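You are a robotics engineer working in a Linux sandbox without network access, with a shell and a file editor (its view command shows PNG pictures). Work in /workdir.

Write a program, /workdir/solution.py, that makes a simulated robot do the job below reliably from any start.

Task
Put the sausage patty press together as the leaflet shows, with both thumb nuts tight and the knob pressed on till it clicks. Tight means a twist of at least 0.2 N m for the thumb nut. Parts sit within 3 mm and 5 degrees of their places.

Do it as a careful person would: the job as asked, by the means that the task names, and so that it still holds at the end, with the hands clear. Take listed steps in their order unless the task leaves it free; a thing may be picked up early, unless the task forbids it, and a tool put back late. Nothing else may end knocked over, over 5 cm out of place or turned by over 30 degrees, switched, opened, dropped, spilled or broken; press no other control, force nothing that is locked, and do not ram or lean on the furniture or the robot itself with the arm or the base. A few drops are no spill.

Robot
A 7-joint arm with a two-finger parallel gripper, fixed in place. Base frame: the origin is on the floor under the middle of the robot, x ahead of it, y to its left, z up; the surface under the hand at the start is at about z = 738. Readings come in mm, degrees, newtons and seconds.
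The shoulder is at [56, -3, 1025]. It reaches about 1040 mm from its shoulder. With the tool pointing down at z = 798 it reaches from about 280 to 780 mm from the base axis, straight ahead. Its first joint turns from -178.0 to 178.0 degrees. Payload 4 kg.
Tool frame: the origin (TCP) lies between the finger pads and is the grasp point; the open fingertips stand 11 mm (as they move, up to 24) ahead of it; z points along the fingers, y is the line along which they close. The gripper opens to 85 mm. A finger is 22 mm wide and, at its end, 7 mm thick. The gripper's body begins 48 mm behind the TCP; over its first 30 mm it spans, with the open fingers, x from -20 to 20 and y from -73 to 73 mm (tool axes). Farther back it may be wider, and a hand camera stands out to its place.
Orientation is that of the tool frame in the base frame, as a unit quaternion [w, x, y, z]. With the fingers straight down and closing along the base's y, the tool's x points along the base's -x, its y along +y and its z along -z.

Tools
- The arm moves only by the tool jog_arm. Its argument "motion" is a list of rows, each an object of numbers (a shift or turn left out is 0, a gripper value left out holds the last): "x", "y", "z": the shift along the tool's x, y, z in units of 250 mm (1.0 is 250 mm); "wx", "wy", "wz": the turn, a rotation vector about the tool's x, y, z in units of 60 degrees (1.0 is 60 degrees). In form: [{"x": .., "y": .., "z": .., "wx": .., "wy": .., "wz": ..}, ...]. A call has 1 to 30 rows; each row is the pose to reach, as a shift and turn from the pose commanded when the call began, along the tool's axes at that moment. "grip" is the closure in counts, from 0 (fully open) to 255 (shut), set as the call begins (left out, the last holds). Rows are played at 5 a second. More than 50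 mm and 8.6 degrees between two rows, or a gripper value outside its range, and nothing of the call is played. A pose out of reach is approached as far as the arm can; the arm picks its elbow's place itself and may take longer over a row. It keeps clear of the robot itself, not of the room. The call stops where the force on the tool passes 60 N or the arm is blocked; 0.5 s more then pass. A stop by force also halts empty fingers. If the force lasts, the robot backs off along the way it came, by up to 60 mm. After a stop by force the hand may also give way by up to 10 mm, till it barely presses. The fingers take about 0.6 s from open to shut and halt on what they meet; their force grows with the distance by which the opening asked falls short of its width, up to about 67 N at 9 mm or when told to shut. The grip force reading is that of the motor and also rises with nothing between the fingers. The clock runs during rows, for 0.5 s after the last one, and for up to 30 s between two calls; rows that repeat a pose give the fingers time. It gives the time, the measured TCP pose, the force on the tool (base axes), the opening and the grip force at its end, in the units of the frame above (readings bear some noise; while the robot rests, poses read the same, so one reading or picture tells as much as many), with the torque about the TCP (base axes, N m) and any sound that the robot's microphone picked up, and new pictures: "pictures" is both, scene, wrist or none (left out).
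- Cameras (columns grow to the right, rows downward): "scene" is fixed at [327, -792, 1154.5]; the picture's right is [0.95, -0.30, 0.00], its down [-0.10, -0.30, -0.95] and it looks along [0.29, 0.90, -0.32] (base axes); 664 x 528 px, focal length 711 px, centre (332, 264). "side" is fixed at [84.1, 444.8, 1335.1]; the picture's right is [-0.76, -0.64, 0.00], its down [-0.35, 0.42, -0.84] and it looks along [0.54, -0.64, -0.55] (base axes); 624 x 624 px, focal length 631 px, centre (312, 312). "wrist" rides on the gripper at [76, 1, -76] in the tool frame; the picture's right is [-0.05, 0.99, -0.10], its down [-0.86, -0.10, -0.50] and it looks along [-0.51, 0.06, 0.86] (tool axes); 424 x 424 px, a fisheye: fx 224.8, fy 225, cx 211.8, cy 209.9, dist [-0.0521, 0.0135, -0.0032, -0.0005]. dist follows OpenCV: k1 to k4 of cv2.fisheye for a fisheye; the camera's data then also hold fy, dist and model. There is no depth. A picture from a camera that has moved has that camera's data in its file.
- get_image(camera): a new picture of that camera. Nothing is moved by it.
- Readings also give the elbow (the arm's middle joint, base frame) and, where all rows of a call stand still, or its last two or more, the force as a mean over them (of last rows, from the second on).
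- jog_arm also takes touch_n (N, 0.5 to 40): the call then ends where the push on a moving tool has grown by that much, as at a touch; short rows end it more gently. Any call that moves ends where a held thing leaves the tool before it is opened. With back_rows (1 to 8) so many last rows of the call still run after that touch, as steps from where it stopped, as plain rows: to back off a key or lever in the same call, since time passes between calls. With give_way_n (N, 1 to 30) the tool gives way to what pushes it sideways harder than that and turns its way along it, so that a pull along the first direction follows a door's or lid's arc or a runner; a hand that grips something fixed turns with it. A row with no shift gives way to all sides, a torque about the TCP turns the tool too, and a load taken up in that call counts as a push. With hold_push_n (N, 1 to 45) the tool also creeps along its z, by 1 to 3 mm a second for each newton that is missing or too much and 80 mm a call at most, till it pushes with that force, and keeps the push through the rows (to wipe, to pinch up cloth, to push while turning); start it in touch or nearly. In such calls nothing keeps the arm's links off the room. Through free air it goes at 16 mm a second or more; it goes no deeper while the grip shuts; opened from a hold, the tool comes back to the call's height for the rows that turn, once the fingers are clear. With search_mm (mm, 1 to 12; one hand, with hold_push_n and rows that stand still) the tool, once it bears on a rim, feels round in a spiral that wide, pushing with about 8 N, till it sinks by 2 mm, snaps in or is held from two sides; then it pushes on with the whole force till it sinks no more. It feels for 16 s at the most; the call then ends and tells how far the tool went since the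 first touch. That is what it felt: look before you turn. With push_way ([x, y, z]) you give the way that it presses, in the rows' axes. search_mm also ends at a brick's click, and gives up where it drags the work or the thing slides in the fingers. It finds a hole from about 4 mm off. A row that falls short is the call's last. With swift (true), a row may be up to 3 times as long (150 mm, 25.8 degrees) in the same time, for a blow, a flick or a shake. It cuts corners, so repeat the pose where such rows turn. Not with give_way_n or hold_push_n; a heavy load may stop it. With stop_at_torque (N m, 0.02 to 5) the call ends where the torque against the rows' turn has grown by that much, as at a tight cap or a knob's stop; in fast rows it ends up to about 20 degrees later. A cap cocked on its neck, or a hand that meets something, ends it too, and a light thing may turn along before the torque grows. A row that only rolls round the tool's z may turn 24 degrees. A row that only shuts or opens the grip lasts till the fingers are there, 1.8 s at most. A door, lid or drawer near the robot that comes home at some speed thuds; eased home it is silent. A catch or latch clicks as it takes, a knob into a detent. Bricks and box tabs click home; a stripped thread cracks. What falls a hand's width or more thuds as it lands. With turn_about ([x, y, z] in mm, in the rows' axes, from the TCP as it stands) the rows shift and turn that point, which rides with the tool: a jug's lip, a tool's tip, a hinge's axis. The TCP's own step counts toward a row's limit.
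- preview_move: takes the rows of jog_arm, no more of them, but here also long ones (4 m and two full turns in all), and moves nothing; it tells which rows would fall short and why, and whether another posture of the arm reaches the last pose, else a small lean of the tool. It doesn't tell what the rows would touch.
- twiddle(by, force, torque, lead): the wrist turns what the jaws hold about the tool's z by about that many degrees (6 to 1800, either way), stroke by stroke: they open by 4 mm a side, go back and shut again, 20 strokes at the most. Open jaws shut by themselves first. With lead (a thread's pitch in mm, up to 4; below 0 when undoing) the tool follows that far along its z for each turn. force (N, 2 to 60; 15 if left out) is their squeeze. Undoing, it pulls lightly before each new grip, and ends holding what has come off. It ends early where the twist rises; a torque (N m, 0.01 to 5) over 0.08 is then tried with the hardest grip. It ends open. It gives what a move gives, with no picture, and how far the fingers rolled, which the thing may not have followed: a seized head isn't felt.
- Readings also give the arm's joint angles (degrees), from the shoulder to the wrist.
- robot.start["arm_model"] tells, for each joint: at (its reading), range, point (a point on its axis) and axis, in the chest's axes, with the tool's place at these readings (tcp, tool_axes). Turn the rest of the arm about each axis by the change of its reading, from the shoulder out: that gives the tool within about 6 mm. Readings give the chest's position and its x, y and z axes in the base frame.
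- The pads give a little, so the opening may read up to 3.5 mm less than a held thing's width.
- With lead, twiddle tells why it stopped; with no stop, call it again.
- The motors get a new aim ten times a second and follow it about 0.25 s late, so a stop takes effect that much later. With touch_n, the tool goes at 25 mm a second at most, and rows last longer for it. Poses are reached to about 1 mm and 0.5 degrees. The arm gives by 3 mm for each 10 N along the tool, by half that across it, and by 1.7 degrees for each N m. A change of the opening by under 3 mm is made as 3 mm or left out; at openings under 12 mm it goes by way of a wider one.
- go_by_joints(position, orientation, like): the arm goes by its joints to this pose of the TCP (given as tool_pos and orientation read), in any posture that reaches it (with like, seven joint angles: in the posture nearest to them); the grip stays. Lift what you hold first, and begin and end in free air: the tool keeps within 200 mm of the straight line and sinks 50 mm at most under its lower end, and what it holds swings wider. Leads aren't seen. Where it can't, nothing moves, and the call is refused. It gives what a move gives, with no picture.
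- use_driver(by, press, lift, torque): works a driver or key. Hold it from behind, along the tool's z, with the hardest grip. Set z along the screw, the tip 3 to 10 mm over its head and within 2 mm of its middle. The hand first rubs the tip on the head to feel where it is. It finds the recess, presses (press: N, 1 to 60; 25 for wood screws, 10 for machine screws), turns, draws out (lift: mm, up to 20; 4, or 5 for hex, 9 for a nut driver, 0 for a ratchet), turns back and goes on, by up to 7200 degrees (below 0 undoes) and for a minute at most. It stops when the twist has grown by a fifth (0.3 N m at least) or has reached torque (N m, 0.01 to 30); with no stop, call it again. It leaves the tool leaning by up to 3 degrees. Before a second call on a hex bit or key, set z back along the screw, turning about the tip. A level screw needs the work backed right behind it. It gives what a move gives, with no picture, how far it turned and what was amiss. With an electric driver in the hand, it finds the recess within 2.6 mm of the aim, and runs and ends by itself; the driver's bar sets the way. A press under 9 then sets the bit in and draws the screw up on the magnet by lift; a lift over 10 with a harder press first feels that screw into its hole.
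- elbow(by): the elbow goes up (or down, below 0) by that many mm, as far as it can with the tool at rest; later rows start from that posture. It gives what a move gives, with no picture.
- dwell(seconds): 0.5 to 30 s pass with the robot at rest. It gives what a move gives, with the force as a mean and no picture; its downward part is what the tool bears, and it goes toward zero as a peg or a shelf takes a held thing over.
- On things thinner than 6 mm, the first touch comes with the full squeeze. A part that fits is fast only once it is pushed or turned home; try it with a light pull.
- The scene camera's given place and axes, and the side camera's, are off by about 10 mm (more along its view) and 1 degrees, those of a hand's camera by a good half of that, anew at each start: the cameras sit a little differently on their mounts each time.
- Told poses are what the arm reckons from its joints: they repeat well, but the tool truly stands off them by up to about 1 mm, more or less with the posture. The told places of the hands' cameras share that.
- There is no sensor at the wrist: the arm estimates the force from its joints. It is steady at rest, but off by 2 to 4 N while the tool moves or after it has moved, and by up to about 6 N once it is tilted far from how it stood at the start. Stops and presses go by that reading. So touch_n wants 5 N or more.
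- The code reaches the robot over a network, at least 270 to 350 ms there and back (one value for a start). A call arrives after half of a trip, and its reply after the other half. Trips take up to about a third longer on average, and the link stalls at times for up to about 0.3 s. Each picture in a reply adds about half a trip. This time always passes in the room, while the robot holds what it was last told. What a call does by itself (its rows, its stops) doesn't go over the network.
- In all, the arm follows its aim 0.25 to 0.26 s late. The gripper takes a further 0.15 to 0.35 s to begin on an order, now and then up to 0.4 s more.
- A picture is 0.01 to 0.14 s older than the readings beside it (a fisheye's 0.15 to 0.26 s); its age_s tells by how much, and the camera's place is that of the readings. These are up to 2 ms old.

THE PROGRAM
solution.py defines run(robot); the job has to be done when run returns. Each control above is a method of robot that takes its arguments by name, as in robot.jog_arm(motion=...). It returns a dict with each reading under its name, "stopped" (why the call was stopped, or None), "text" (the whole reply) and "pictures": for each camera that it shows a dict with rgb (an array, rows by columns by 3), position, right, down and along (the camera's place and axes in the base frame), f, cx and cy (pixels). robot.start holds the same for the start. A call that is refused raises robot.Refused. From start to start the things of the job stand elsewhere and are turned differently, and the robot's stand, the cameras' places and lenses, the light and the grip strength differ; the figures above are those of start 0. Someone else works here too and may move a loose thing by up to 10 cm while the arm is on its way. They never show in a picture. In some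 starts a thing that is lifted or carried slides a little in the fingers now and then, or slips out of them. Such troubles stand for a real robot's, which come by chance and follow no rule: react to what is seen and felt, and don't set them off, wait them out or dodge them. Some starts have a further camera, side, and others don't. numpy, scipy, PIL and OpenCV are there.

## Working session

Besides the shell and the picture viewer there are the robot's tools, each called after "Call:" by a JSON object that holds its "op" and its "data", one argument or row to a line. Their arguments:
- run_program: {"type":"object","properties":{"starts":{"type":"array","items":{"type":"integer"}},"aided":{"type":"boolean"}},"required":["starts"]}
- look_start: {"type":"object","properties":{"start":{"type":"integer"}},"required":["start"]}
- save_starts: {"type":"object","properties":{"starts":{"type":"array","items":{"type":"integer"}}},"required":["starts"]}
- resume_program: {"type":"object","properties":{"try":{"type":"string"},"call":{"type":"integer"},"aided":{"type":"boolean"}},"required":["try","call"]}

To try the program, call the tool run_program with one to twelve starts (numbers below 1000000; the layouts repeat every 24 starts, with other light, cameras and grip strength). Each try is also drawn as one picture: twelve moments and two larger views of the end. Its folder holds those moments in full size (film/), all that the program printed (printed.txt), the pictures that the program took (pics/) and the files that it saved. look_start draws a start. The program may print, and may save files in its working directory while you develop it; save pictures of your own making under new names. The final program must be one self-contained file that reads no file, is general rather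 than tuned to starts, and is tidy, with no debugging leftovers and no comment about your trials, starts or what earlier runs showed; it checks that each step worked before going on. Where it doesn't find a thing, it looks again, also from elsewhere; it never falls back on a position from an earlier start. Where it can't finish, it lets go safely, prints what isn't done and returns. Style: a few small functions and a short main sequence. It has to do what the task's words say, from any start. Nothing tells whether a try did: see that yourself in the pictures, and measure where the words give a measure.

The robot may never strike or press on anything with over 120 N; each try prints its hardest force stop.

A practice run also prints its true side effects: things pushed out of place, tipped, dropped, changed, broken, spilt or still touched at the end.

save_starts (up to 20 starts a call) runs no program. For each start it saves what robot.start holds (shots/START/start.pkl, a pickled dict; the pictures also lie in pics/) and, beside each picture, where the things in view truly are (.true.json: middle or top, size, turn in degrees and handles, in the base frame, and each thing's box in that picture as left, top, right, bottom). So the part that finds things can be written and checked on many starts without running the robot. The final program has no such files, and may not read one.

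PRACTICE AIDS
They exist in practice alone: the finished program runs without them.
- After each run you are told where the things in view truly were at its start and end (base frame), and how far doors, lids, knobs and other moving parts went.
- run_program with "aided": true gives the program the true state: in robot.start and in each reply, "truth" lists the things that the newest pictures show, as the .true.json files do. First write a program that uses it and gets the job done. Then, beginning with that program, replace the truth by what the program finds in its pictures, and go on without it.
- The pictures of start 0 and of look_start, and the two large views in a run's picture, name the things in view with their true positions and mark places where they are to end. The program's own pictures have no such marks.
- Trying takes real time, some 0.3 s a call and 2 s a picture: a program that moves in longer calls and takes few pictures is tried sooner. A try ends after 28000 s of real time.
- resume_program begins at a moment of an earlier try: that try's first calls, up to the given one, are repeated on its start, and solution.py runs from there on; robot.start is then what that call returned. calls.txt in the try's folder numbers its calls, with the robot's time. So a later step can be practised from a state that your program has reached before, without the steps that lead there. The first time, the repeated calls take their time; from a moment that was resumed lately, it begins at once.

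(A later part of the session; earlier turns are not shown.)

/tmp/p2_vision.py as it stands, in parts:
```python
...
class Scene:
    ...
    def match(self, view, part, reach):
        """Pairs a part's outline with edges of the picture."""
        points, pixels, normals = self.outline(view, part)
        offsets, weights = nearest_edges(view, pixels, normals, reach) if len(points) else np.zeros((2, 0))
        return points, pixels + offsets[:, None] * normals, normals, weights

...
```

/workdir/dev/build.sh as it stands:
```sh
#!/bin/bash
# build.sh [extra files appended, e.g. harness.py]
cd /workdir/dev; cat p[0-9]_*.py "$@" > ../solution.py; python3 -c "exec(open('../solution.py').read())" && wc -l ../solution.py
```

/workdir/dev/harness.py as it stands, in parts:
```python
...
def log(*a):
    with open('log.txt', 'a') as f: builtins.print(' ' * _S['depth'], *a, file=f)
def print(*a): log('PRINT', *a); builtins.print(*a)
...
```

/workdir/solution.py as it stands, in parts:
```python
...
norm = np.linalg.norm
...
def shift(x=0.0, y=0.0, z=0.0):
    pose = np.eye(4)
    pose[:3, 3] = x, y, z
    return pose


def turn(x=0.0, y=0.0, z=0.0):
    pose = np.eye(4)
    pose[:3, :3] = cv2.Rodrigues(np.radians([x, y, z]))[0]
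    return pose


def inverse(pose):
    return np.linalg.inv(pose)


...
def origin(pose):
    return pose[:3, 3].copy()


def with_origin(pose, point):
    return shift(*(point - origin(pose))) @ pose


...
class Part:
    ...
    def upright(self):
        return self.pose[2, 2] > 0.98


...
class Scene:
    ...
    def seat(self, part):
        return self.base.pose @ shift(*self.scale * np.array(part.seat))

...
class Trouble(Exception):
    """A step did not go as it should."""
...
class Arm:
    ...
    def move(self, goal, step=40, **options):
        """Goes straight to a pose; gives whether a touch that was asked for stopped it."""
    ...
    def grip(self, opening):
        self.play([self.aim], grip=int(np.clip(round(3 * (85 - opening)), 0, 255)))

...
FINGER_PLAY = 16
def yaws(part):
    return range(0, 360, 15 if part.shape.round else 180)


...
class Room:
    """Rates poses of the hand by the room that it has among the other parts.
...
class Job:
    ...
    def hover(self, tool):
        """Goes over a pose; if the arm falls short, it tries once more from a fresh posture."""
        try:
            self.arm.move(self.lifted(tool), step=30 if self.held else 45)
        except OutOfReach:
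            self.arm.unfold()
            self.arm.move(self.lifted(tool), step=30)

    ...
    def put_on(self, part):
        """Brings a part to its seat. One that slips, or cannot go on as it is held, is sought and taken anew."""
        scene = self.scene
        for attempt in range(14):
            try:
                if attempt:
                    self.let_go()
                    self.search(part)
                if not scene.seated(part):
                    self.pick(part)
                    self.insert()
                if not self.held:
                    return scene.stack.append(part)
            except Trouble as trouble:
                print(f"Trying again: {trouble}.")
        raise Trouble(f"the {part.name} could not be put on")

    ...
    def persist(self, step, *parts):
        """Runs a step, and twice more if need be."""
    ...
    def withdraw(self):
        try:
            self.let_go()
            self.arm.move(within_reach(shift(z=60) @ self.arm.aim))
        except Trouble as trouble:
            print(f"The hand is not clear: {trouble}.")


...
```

Call:
{"op": "run_program", "data": {
  "starts": [1052,1053,1054,1055,1056,1057,1058,1059,1060,1061,1062,1063]
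}}

```text
start 1052: the program ran to its end; ended at 1250 s after 383 calls; force stops 0; side effects: none; picture: runs/052_start1052/film.png
truly, at the start (base frame, mm): press base middle [538.0, 133.0, 785.0], turned 149.0 degrees; grooved disc middle [746.0, 261.0, 738.0], turned 31.0 degrees; patty ring middle [732.0, -111.0, 749.0], turned 176.0 degrees; plunger middle [646.0, 302.0, 785.0], turned 15.0 degrees; cross bar middle [737.0, 91.0, 738.0], turned -108.0 degrees; thumb nut middle [568.0, 241.0, 739.0], turned 175.0 degrees; thumb nut middle [545.0, 14.0, 739.0], turned 38.0 degrees; press knob middle [655.0, -77.0, 749.0], turned -119.0 degrees; sausage patty middle [551.0, -223.0, 742.0], turned -156.0 degrees; sausage patty middle [627.0, -225.0, 742.0], turned -86.0 degrees; biscuit bottom middle [549.0, -300.0, 743.0], turned 179.0 degrees; small sheet pan middle [626.0, -263.0, 735.0], turned -91.0 degrees; sausage patty middle [704.0, -227.0, 742.0], turned -16.0 degrees; biscuit bottom middle [625.0, -302.0, 743.0], turned -111.0 degrees; biscuit bottom middle [702.0, -304.0, 743.0], turned -41.0 degrees
truly, at the end (base frame, mm): press base middle [551.0, 143.0, 785.0], turned 139.0 degrees; grooved disc middle [552.0, 144.0, 756.0], turned 5.0 degrees; patty ring middle [552.0, 144.0, 767.0], turned -166.0 degrees; plunger middle [552.0, 144.0, 816.0], turned -12.0 degrees; cross bar middle [551.0, 144.0, 818.0], turned 139.0 degrees; thumb nut middle [506.0, 183.0, 833.0], turned -135.0 degrees; thumb nut middle [597.0, 104.0, 833.0], turned -127.0 degrees; press knob middle [552.0, 144.0, 876.0], turned -99.0 degrees; sausage patty middle [551.0, -223.0, 742.0], turned -156.0 degrees
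Trying again: the second thumb nut did not come tight.
The press is put together: both nuts are tight and the knob has clicked.

start 1053: the program ran to its end; ended at 1546 s after 534 calls; force stops 0; side effects: none; picture: runs/052_start1053/film.png
truly, at the start (base frame, mm): press base middle [442.0, 368.0, 787.0], turned -97.0 degrees; grooved disc middle [581.0, 68.0, 739.0], turned 70.0 degrees; patty ring middle [649.0, 263.0, 751.0], turned 115.0 degrees; plunger middle [767.0, 244.0, 787.0], turned -175.0 degrees; cross bar middle [672.0, 413.0, 740.0], turned 51.0 degrees; thumb nut middle [641.0, 196.0, 741.0], turned 119.0 degrees; thumb nut middle [621.0, 140.0, 741.0], turned -41.0 degrees; press knob middle [533.0, 219.0, 750.0], turned 29.0 degrees; sausage patty middle [588.0, -61.0, 743.0], turned -174.0 degrees; biscuit bottom middle [562.0, -135.0, 744.0], turned 161.0 degrees; sausage patty middle [663.0, -87.0, 743.0], turned -104.0 degrees; biscuit bottom middle [637.0, -162.0, 744.0], turned -129.0 degrees; small sheet pan middle [650.0, -124.0, 737.0], turned -109.0 degrees; sausage patty middle [738.0, -113.0, 743.0], turned -34.0 degrees; biscuit bottom middle [712.0, -188.0, 744.0], turned -59.0 degrees
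truly, at the end (base frame, mm): press base middle [442.0, 369.0, 787.0], turned -98.0 degrees; grooved disc middle [442.0, 369.0, 757.0], turned -1.0 degrees; patty ring middle [442.0, 370.0, 769.0], turned 103.0 degrees; plunger middle [442.0, 370.0, 818.0], turned -149.0 degrees; cross bar middle [442.0, 370.0, 820.0], turned 82.0 degrees; thumb nut middle [450.0, 428.0, 835.0], turned -62.0 degrees; thumb nut middle [434.0, 310.0, 835.0], turned 82.0 degrees; press knob middle [442.0, 370.0, 877.0], turned -107.0 degrees
Trying again: the held thing left the tool.
Trying again: the held thing left the tool.
Trying again: the held thing left the tool.
Trying again: the held thing left the tool.
The press is put together: both nuts are tight and the knob has clicked.

start 1054: the program ran to its end; ended at 988 s after 286 calls; force stops 0; side effects: none; picture: runs/052_start1054/film.png
truly, at the start (base frame, mm): press base middle [520.0, 100.0, 790.0], turned 113.0 degrees; grooved disc middle [506.0, 387.0, 743.0], turned -99.0 degrees; patty ring middle [710.0, 23.0, 754.0], turned 54.0 degrees; plunger middle [729.0, 381.0, 790.0], turned 39.0 degrees; cross bar middle [717.0, 178.0, 743.0], turned -82.0 degrees; thumb nut middle [773.0, 37.0, 744.0], turned -31.0 degrees; thumb nut middle [783.0, 117.0, 744.0], turned 172.0 degrees; press knob middle [527.0, 304.0, 754.0], turned 158.0 degrees; sausage patty middle [606.0, -110.0, 747.0], turned -156.0 degrees
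truly, at the end (base frame, mm): press base middle [519.0, 99.0, 790.0], turned 113.0 degrees; grooved disc middle [520.0, 99.0, 761.0], turned -46.0 degrees; patty ring middle [519.0, 99.0, 772.0], turned 31.0 degrees; plunger middle [519.0, 99.0, 821.0], turned 18.0 degrees; cross bar middle [519.0, 100.0, 823.0], turned 113.0 degrees; thumb nut middle [496.0, 154.0, 838.0], turned 157.0 degrees; thumb nut middle [542.0, 44.0, 838.0], turned 118.0 degrees; press knob middle [519.0, 99.0, 881.0], turned 136.0 degrees; sausage patty middle [606.0, -110.0, 747.0], turned -156.0 degrees; sausage patty middle [686.0, -111.0, 747.0], turned -86.0 degrees; biscuit bottom middle [605.0, -185.0, 748.0], turned 179.0 degrees; small sheet pan middle [685.0, -148.0, 740.0], turned -91.0 degrees
The press is put together: both nuts are tight and the knob has clicked.

start 1055: the program ran to its end; ended at 1538 s after 547 calls; force stops 0; side effects: none; picture: runs/052_start1055/film.png
truly, at the start (base frame, mm): press base middle [523.0, 157.0, 801.0], turned 59.0 degrees; grooved disc middle [483.0, 24.0, 755.0], turned -108.0 degrees; patty ring middle [673.0, 284.0, 766.0], turned 1.0 degrees; plunger middle [472.0, 329.0, 801.0], turned 66.0 degrees; cross bar middle [736.0, 110.0, 756.0], turned 71.0 degrees; thumb nut middle [546.0, 376.0, 757.0], turned 113.0 degrees; thumb nut middle [544.0, -25.0, 757.0], turned 42.0 degrees; press knob middle [663.0, -48.0, 766.0], turned -87.0 degrees; sausage patty middle [615.0, -137.0, 760.0], turned -149.0 degrees; biscuit bottom middle [623.0, -215.0, 760.0], turned -174.0 degrees; sausage patty middle [691.0, -129.0, 760.0], turned -79.0 degrees; small sheet pan middle [695.0, -167.0, 753.0],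 turned -84.0 degrees; biscuit bottom middle [700.0, -206.0, 760.0], turned -104.0 degrees
truly, at the end (base frame, mm): press base middle [523.0, 159.0, 801.0], turned 56.0 degrees; grooved disc middle [524.0, 159.0, 772.0], turned 19.0 degrees; patty ring middle [524.0, 160.0, 784.0], turned -3.0 degrees; plunger middle [524.0, 160.0, 831.0], turned 46.0 degrees; cross bar middle [523.0, 160.0, 833.0], turned 56.0 degrees; thumb nut middle [556.0, 207.0, 847.0], turned -155.0 degrees; thumb nut middle [491.0, 111.0, 847.0], turned 78.0 degrees; press knob middle [524.0, 160.0, 888.0], turned 177.0 degrees; sausage patty middle [615.0, -137.0, 760.0], turned -149.0 degrees; sausage patty middle [691.0, -129.0, 760.0], turned -79.0 degrees
Trying again: the held thing left the tool.
Trying again: the held thing left the tool.
Trying again: the knob has slid in the fingers.
The press is put together: both nuts are tight and the knob has clicked.

start 1056: the program ran to its end; ended at 1061 s after 336 calls; force stops 0; side effects: none; picture: runs/052_start1056/film.png
truly, at the start (base frame, mm): press base middle [533.0, 10.0, 790.0], turned -160.0 degrees; grooved disc middle [713.0, 87.0, 745.0], turned 108.0 degrees; patty ring middle [731.0, -54.0, 755.0], turned -10.0 degrees; plunger middle [526.0, 171.0, 790.0], turned 13.0 degrees; cross bar middle [695.0, -231.0, 745.0], turned 3.0 degrees; thumb nut middle [431.0, -124.0, 746.0], turned -105.0 degrees; thumb nut middle [565.0, -123.0, 746.0], turned -166.0 degrees; press knob middle [632.0, -111.0, 755.0], turned -117.0 degrees; sausage patty middle [579.0, -387.0, 748.0], turned -137.0 degrees; sausage patty middle [651.0, -364.0, 748.0], turned -67.0 degrees
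truly, at the end (base frame, mm): press base middle [533.0, 10.0, 790.0], turned -160.0 degrees; grooved disc middle [534.0, 10.0, 762.0], turned -157.0 degrees; patty ring middle [534.0, 10.0, 773.0], turned 40.0 degrees; plunger middle [535.0, 10.0, 819.0], turned 3.0 degrees; cross bar middle [534.0, 10.0, 821.0], turned 20.0 degrees; thumb nut middle [587.0, 30.0, 836.0], turned -156.0 degrees; thumb nut middle [479.0, -9.0, 836.0], turned 159.0 degrees; press knob middle [535.0, 10.0, 876.0], turned -97.0 degrees
The press is put together: both nuts are tight and the knob has clicked.

start 1057: the program ran to its end; ended at 1112 s after 351 calls; force stops 0; side effects: none; picture: runs/052_start1057/film.png
truly, at the start (base frame, mm): press base middle [626.0, 115.0, 785.0], turned -117.0 degrees; grooved disc middle [494.0, 22.0, 741.0], turned 36.0 degrees; patty ring middle [763.0, 60.0, 752.0], turned 3.0 degrees; plunger middle [480.0, 179.0, 785.0], turned -21.0 degrees; cross bar middle [739.0, -70.0, 742.0], turned 34.0 degrees; thumb nut middle [424.0, -22.0, 743.0], turned -177.0 degrees; thumb nut middle [539.0, 291.0, 743.0], turned -86.0 degrees; press knob middle [570.0, -49.0, 751.0], turned 103.0 degrees
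truly, at the end (base frame, mm): press base middle [626.0, 117.0, 785.0], turned -118.0 degrees; grooved disc middle [627.0, 118.0, 758.0], turned -17.0 degrees; patty ring middle [627.0, 118.0, 768.0], turned 21.0 degrees; plunger middle [627.0, 118.0, 814.0], turned -20.0 degrees; cross bar middle [626.0, 117.0, 816.0], turned 62.0 degrees; thumb nut middle [652.0, 166.0, 829.0], turned -68.0 degrees; thumb nut middle [601.0, 68.0, 829.0], turned 104.0 degrees; press knob middle [627.0, 118.0, 869.0], turned 120.0 degrees; sausage patty middle [586.0, -189.0, 745.0], turned -154.0 degrees; sausage patty middle [666.0, -187.0, 745.0], turned -84.0 degrees; leaflet middle [922.0, 212.0, 862.0], turned -93.0 degrees; sausage patty middle [747.0, -186.0, 745.0], turned -14.0 degrees; small sheet pan middle [667.0, -225.0, 739.0], turned -89.0 degrees
Trying again: the first thumb nut has slid in the fingers.
The press is put together: both nuts are tight and the knob has clicked.

start 1058: the program ran to its end; ended at 1310 s after 482 calls; force stops 0; side effects: none; picture: runs/052_start1058/film.png
truly, at the start (base frame, mm): press base middle [610.0, 183.0, 794.0], turned 8.0 degrees; grooved disc middle [804.0, 323.0, 749.0], turned -54.0 degrees; patty ring middle [577.0, 14.0, 760.0], turned 128.0 degrees; plunger middle [691.0, 373.0, 794.0], turned -56.0 degrees; cross bar middle [732.0, 50.0, 749.0], turned -37.0 degrees; thumb nut middle [604.0, 348.0, 750.0], turned -88.0 degrees; thumb nut middle [471.0, -6.0, 750.0], turned -131.0 degrees; press knob middle [480.0, 285.0, 759.0], turned -150.0 degrees; biscuit bottom middle [641.0, -185.0, 753.0], turned 179.0 degrees; freezer tray middle [666.0, -430.0, 750.0], turned -94.0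 degrees; sausage patty middle [643.0, -110.0, 752.0], turned -156.0 degrees; biscuit bottom middle [720.0, -186.0, 753.0], turned -111.0 degrees; small sheet pan middle [721.0, -148.0, 746.0], turned -91.0 degrees; sausage patty middle [721.0, -111.0, 752.0], turned -86.0 degrees; tray cover middle [798.0, -418.0, 789.0], turned -93.0 degrees
truly, at the end (base frame, mm): press base middle [609.0, 185.0, 794.0], turned 10.0 degrees; grooved disc middle [610.0, 185.0, 766.0], turned 28.0 degrees; patty ring middle [610.0, 185.0, 777.0], turned 93.0 degrees; plunger middle [611.0, 186.0, 823.0], turned -56.0 degrees; cross bar middle [610.0, 186.0, 825.0], turned 11.0 degrees; thumb nut middle [553.0, 175.0, 840.0], turned -104.0 degrees; thumb nut middle [666.0, 196.0, 840.0], turned 72.0 degrees; press knob middle [611.0, 186.0, 880.0], turned -95.0 degrees; sausage patty middle [643.0, -110.0, 752.0], turned -156.0 degrees; sausage patty middle [721.0, -111.0, 752.0], turned -86.0 degrees
Trying again: the held thing left the tool.
Trying again: the cross bar has slid in the fingers.
Trying again: the second thumb nut has slid in the fingers.
The press is put together: both nuts are tight and the knob has clicked.

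start 1059: the program ran to its end; ended at 1167 s after 377 calls; force stops 0; side effects: none; picture: runs/052_start1059/film.png
truly, at the start (base frame, mm): press base middle [585.0, -101.0, 791.0], turned -119.0 degrees; grooved disc middle [478.0, -286.0, 747.0], turned -68.0 degrees; patty ring middle [747.0, 56.0, 757.0], turned 122.0 degrees; plunger middle [582.0, 82.0, 791.0], turned 169.0 degrees; cross bar middle [726.0, -164.0, 747.0], turned -121.0 degrees; thumb nut middle [447.0, -108.0, 748.0], turned -23.0 degrees; thumb nut middle [465.0, 143.0, 748.0], turned 18.0 degrees; press knob middle [629.0, -257.0, 757.0], turned 66.0 degrees
truly, at the end (base frame, mm): press base middle [586.0, -99.0, 791.0], turned -120.0 degrees; grooved disc middle [586.0, -99.0, 764.0], turned 142.0 degrees; patty ring middle [587.0, -99.0, 774.0], turned 167.0 degrees; plunger middle [587.0, -99.0, 821.0], turned 139.0 degrees; cross bar middle [586.0, -99.0, 823.0], turned -120.0 degrees; thumb nut middle [558.0, -148.0, 837.0], turned -53.0 degrees; thumb nut middle [615.0, -50.0, 837.0], turned -75.0 degrees; press knob middle [587.0, -99.0, 877.0], turned -39.0 degrees; sausage patty middle [576.0, -337.0, 751.0], turned -173.0 degrees; sausage patty middle [652.0, -362.0, 751.0], turned -103.0 degrees; biscuit bottom middle [553.0, -409.0, 751.0], turned 162.0 degrees; leaflet middle [905.0, -66.0, 871.0], turned -93.0 degrees; small sheet pan middle [641.0, -398.0, 744.0], turned -108.0 degrees
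The press is put together: both nuts are tight and the knob has clicked.

start 1060: the program ran to its end; ended at 1276 s after 462 calls; force stops 0; side effects: none; picture: runs/052_start1060/film.png
truly, at the start (base frame, mm): press base middle [585.0, 282.0, 794.0], turned -85.0 degrees; grooved disc middle [575.0, 478.0, 748.0], turned 31.0 degrees; patty ring middle [478.0, 303.0, 759.0], turned -142.0 degrees; plunger middle [694.0, 444.0, 794.0], turned -146.0 degrees; cross bar middle [758.0, 197.0, 748.0], turned 97.0 degrees; thumb nut middle [643.0, 25.0, 749.0], turned -24.0 degrees; thumb nut middle [467.0, 212.0, 749.0], turned -94.0 degrees; press knob middle [449.0, 118.0, 758.0], turned -69.0 degrees; sausage patty middle [577.0, -49.0, 752.0], turned -155.0 degrees; sausage patty middle [658.0, -49.0, 752.0], turned -85.0 degrees
truly, at the end (base frame, mm): press base middle [584.0, 282.0, 794.0], turned -85.0 degrees; grooved disc middle [585.0, 282.0, 765.0], turned 35.0 degrees; patty ring middle [585.0, 281.0, 777.0], turned -176.0 degrees; plunger middle [586.0, 281.0, 825.0], turned -157.0 degrees; cross bar middle [585.0, 281.0, 827.0], turned 95.0 degrees; thumb nut middle [579.0, 341.0, 842.0], turned -65.0 degrees; thumb nut middle [590.0, 223.0, 842.0], turned -121.0 degrees; press knob middle [586.0, 281.0, 884.0], turned -48.0 degrees; sausage patty middle [577.0, -49.0, 752.0], turned -155.0 degrees; sausage patty middle [658.0, -49.0, 752.0], turned -85.0 degrees; leaflet middle [919.0, 302.0, 864.0], turned -96.0 degrees
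Trying again: the held thing left the tool.
Trying again: the held thing left the tool.
Trying again: the cross bar has slid in the fingers.
The press is put together: both nuts are tight and the knob has clicked.

start 1061: the program ran to its end; ended at 1069 s after 321 calls; force stops 0; side effects: none; picture: runs/052_start1061/film.png
truly, at the start (base frame, mm): press base middle [528.0, 304.0, 790.0], turned 167.0 degrees; grooved disc middle [544.0, 121.0, 744.0], turned 46.0 degrees; patty ring middle [535.0, 52.0, 755.0], turned 157.0 degrees; plunger middle [579.0, 459.0, 790.0], turned 13.0 degrees; cross bar middle [660.0, 362.0, 744.0], turned -88.0 degrees; thumb nut middle [760.0, -27.0, 745.0], turned -126.0 degrees; thumb nut middle [654.0, 221.0, 745.0], turned 175.0 degrees; press knob middle [665.0, 92.0, 755.0], turned -54.0 degrees; sausage patty middle [588.0, -73.0, 747.0], turned -169.0 degrees; biscuit bottom middle [568.0, -148.0, 748.0], turned 166.0 degrees; sausage patty middle [662.0, -92.0, 747.0], turned -99.0 degrees
truly, at the end (base frame, mm): press base middle [528.0, 305.0, 790.0], turned 160.0 degrees; grooved disc middle [528.0, 305.0, 761.0], turned -4.0 degrees; patty ring middle [528.0, 305.0, 773.0], turned -180.0 degrees; plunger middle [528.0, 306.0, 821.0], turned -23.0 degrees; cross bar middle [527.0, 305.0, 823.0], turned 160.0 degrees; thumb nut middle [472.0, 325.0, 837.0], turned 60.0 degrees; thumb nut middle [583.0, 284.0, 837.0], turned 50.0 degrees; press knob middle [528.0, 306.0, 879.0], turned -28.0 degrees; sausage patty middle [588.0, -73.0, 747.0], turned -169.0 degrees
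The press is put together: both nuts are tight and the knob has clicked.

start 1062: the program ran to its end; ended at 1019 s after 328 calls; force stops 0; side effects: none; picture: runs/052_start1062/film.png
truly, at the start (base frame, mm): press base middle [658.0, 270.0, 801.0], turned 157.0 degrees; grooved disc middle [777.0, 29.0, 756.0], turned 64.0 degrees; patty ring middle [522.0, -105.0, 767.0], turned 111.0 degrees; plunger middle [660.0, 370.0, 801.0], turned 23.0 degrees; cross bar middle [660.0, 49.0, 756.0], turned -39.0 degrees; thumb nut middle [559.0, 428.0, 757.0], turned -100.0 degrees; thumb nut middle [537.0, 116.0, 757.0], turned -2.0 degrees; press knob middle [491.0, 311.0, 766.0], turned -14.0 degrees; biscuit bottom middle [640.0, -191.0, 761.0], turned 154.0 degrees; sausage patty middle [673.0, -122.0, 760.0], turned 179.0 degrees; biscuit bottom middle [709.0, -225.0, 761.0], turned -136.0 degrees; sausage patty middle [743.0, -156.0, 760.0], turned -111.0 degrees; small sheet pan middle [726.0, -191.0, 754.0], turned -116.0 degrees; biscuit bottom middle [779.0, -259.0, 761.0], turned -66.0 degrees; sausage patty middle [812.0, -191.0, 760.0], turned -41.0 degrees
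truly, at the end (base frame, mm): press base middle [659.0, 271.0, 801.0], turned 154.0 degrees; grooved disc middle [660.0, 270.0, 773.0], turned 38.0 degrees; patty ring middle [660.0, 271.0, 784.0], turned 145.0 degrees; plunger middle [661.0, 271.0, 830.0], turned -3.0 degrees; cross bar middle [660.0, 271.0, 832.0], turned -26.0 degrees; thumb nut middle [608.0, 295.0, 847.0], turned 6.0 degrees; thumb nut middle [711.0, 246.0, 847.0], turned 62.0 degrees; press knob middle [661.0, 271.0, 887.0], turned -25.0 degrees; leaflet middle [966.0, 197.0, 875.0], turned -88.0 degrees
The press is put together: both nuts are tight and the knob has clicked.

start 1063: the program ran to its end; ended at 984 s after 297 calls; force stops 0; side effects: none; picture: runs/052_start1063/film.png
truly, at the start (base frame, mm): press base middle [552.0, 323.0, 797.0], turned 45.0 degrees; grooved disc middle [670.0, 60.0, 751.0], turned -112.0 degrees; patty ring middle [735.0, 101.0, 762.0], turned -119.0 degrees; plunger middle [729.0, 404.0, 797.0], turned -163.0 degrees; cross bar middle [472.0, 148.0, 752.0], turned -105.0 degrees; thumb nut middle [783.0, 248.0, 753.0], turned -105.0 degrees; thumb nut middle [690.0, 170.0, 753.0], turned 148.0 degrees; press knob middle [506.0, 518.0, 762.0], turned 85.0 degrees; sausage patty middle [575.0, -42.0, 755.0], turned -162.0 degrees; biscuit bottom middle [565.0, -115.0, 756.0], turned 173.0 degrees; sausage patty middle [655.0, -52.0, 755.0], turned -92.0 degrees; small sheet pan middle [650.0, -89.0, 749.0], turned -97.0 degrees; biscuit bottom middle [646.0, -126.0, 756.0], turned -117.0 degrees
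truly, at the end (base frame, mm): press base middle [552.0, 324.0, 797.0], turned 45.0 degrees; grooved disc middle [552.0, 324.0, 768.0], turned -38.0 degrees; patty ring middle [552.0, 324.0, 779.0], turned -119.0 degrees; plunger middle [553.0, 325.0, 827.0], turned -163.0 degrees; cross bar middle [552.0, 325.0, 828.0], turned -135.0 degrees; thumb nut middle [593.0, 365.0, 843.0], turned -73.0 degrees; thumb nut middle [511.0, 283.0, 843.0], turned 161.0 degrees; press knob middle [553.0, 325.0, 884.0], turned -171.0 degrees; sausage patty middle [575.0, -42.0, 755.0], turned -162.0 degrees
The press is put together: both nuts are tight and the knob has clicked.
```

```bash
cd /workdir/dev; cat > t38.sh <<'EOF'
for d in ../runs/$1_*; do echo -n "${d##*start}:"; awk '/> tighten/{printf " ||"} /twist at the wrist/{printf " r%s", $NF} /WRENCH/{printf " %s", $2; w=1} /settle base/&&w{match($0,/rot [0-9.]+/); r=substr($0,RSTART+4,RLENGTH-4); if (r>0.7) printf "(%s)", r; w=0}' $d/log.txt; echo; done
EOF
bash t38.sh 052; grep -n twiddle ../runs/052_start1052/log.txt | cut -c1-26,85-108,175-260
```

```text
1052: || r594.0 0.12 0.01(1.9) -0.36(4.2) || r39.0 0.04 -0.01 0.07 0.08 0.02 0.02 0.05 0.14 || r496.0 -0.15(1.3) 0.57(1.2)
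1053: || r172.0 -0.10 0.03 0.13 0.90 || r193.0 0.28 0.69
1054: || r400.0 0.25 0.52 || r403.0 0.43
1055: || r607.0 0.19 0.33 0.39 0.70(1.2) || r616.0 0.36 0.28 -0.07 0.40 0.62(1.2)
1056: || r12.0 0.25 0.18 0.50 || r12.0 0.18 0.38 0.32 0.23 0.50
1057: || r601.0 0.09 0.38 0.23 0.44 || r604.0 0.11 0.32 0.44
1058: || r434.0 0.21 0.40 0.64 || r415.0 0.21 0.44
1059: || r42.0 -0.04 0.21 0.31 0.33 0.25 || r42.0 0.14 -0.13 0.14 0.39 0.28
1060: || r656.0 0.18 0.44 || r659.0 0.42 0.41 0.85
1061: || r119.0 0.18(2.0) 0.57 || r125.0 0.13 0.09 0.26(1.7) 0.63(4.6)
1062: || r353.0 0.34 0.46(1.0) || r310.0 0.25 0.36 0.52(1.6)
1063: || r692.0 0.21 0.39 0.52 || r681.0 0.22 0.42
80:  #155 twiddle t 344 {'0, 102.8, 854.2] F [-1.6.6] None  720.0 
81:  #158 twiddle t 413 {'3, 102.5, 855.1] F [-1.0 ] None  720.0 
82:  #161 twiddle t 479 {'8, 102.3, 855.0] F [-1.4the twist at the wrist rose to the torque asked for  594.0 
115:  #221 twiddle t 683 {.2, 176.1, 854.7] F [-0..2] None  720.0 
116:  #224 twiddle t 705 {.8, 176.3, 855.9] F [-2. the twist at the wrist rose to the torque asked for  39.0 
162:  #307 twiddle t 1018 5.2, 178.5, 855.0] F [-0.7] None  720.0 
163:  #310 twiddle t 1080 4.7, 178.8, 855.5] F [-11] the twist at the wrist rose to the torque asked for  496.0 
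```

```bash
cd /workdir/dev && cat ../runs/052_*/log.txt | grep -o "crack[a-z]*\|thud[a-z]*\|snap\|click[a-z]*" | sort | uniq -c; grep -B3 "left the tool  " ../runs/052_*/log.txt | grep "left the tool" | sed 's/.*start\([0-9]*\).*jog_arm/\1/; s/F \[.*stopped in//' | cut -c1-80; cat > exp_drop.py <<'EOF'

_insert = Job.insert
def run(robot):
    job = Job(robot)
    rng = np.random.default_rng(int(robot.start["pictures"]["wrist"]["rgb"].sum()))
    target, left = int(rng.choice(TARGETS)), [2]
    def insert(self):
        part, scene, arm = self.held, self.scene, self.arm
        if part is scene.parts[target] and left[0] and part.upright():
            left[0] -= 1
            room = Room(scene, part, arm.opening + FINGER_PLAY)
            tool = min((scene.seat(part) @ turn(z=yaw) @ inverse(self.in_hand) for yaw in yaws(part)), key=room.cost)
            self.hover(tool)
            low = shift(z=part.entry + 8) @ tool
            off = rng.normal(0, 1, 2) * rng.choice([2, 25])
            goal = shift(*off, 0) @ (with_origin(low, origin(low) + rng.random() * origin(arm.aim - low)) if norm(off) < 4 else arm.aim)
            arm.move(goal @ turn(*rng.normal(0, 3, 3)), step=12)
            arm.grip(arm.opening + 8); arm.grip(0)
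            print('DROP', part.name, off.round())
            raise Trouble("dropped")
        return _insert(self)
    Job.insert = insert
    try:
        job.persist(job.survey)
        job.persist(job.draw_nearer)
        for part in job.scene.parts[1:target + 1]:
            job.put_on(part)
        print("OK")
    except Trouble as trouble:
        print("NOT DONE", trouble)
    job.withdraw()
TARGETS = [2, 3, 3, 4, 4, 5, 5, 7]
EOF
./build.sh exp_drop.py harness.py; sed -i 's/for attempt in range(14)/for attempt in range(9)/; s/print(f"Trying again: {trouble}.")/log(f"PRINT Trying again: {trouble}.")/' ../solution.py
```

```text
     12 clicked
     12 snap
      3 thud
1053 t 805 {} [641.0, 196.1, 866.9]  row 5: the held thing left the tool   
1053 t 1224 {} [533.9, 220.3, 911.6]  row 7: the held thing left the tool   
1055 t 274 {} [736.8, 109.5, 880.0]  row 5: the held thing left the tool   
1055 t 819 {} [546.6, 376.0, 870.0]  row 5: the held thing left the tool   
1058 t 244 {} [689.1, 370.8, 919.9]  row 5: the held thing left the tool   
1060 t 347 {} [757.5, 193.4, 840.0]  row 4: the held thing left the tool   
1282 ../solution.py
```

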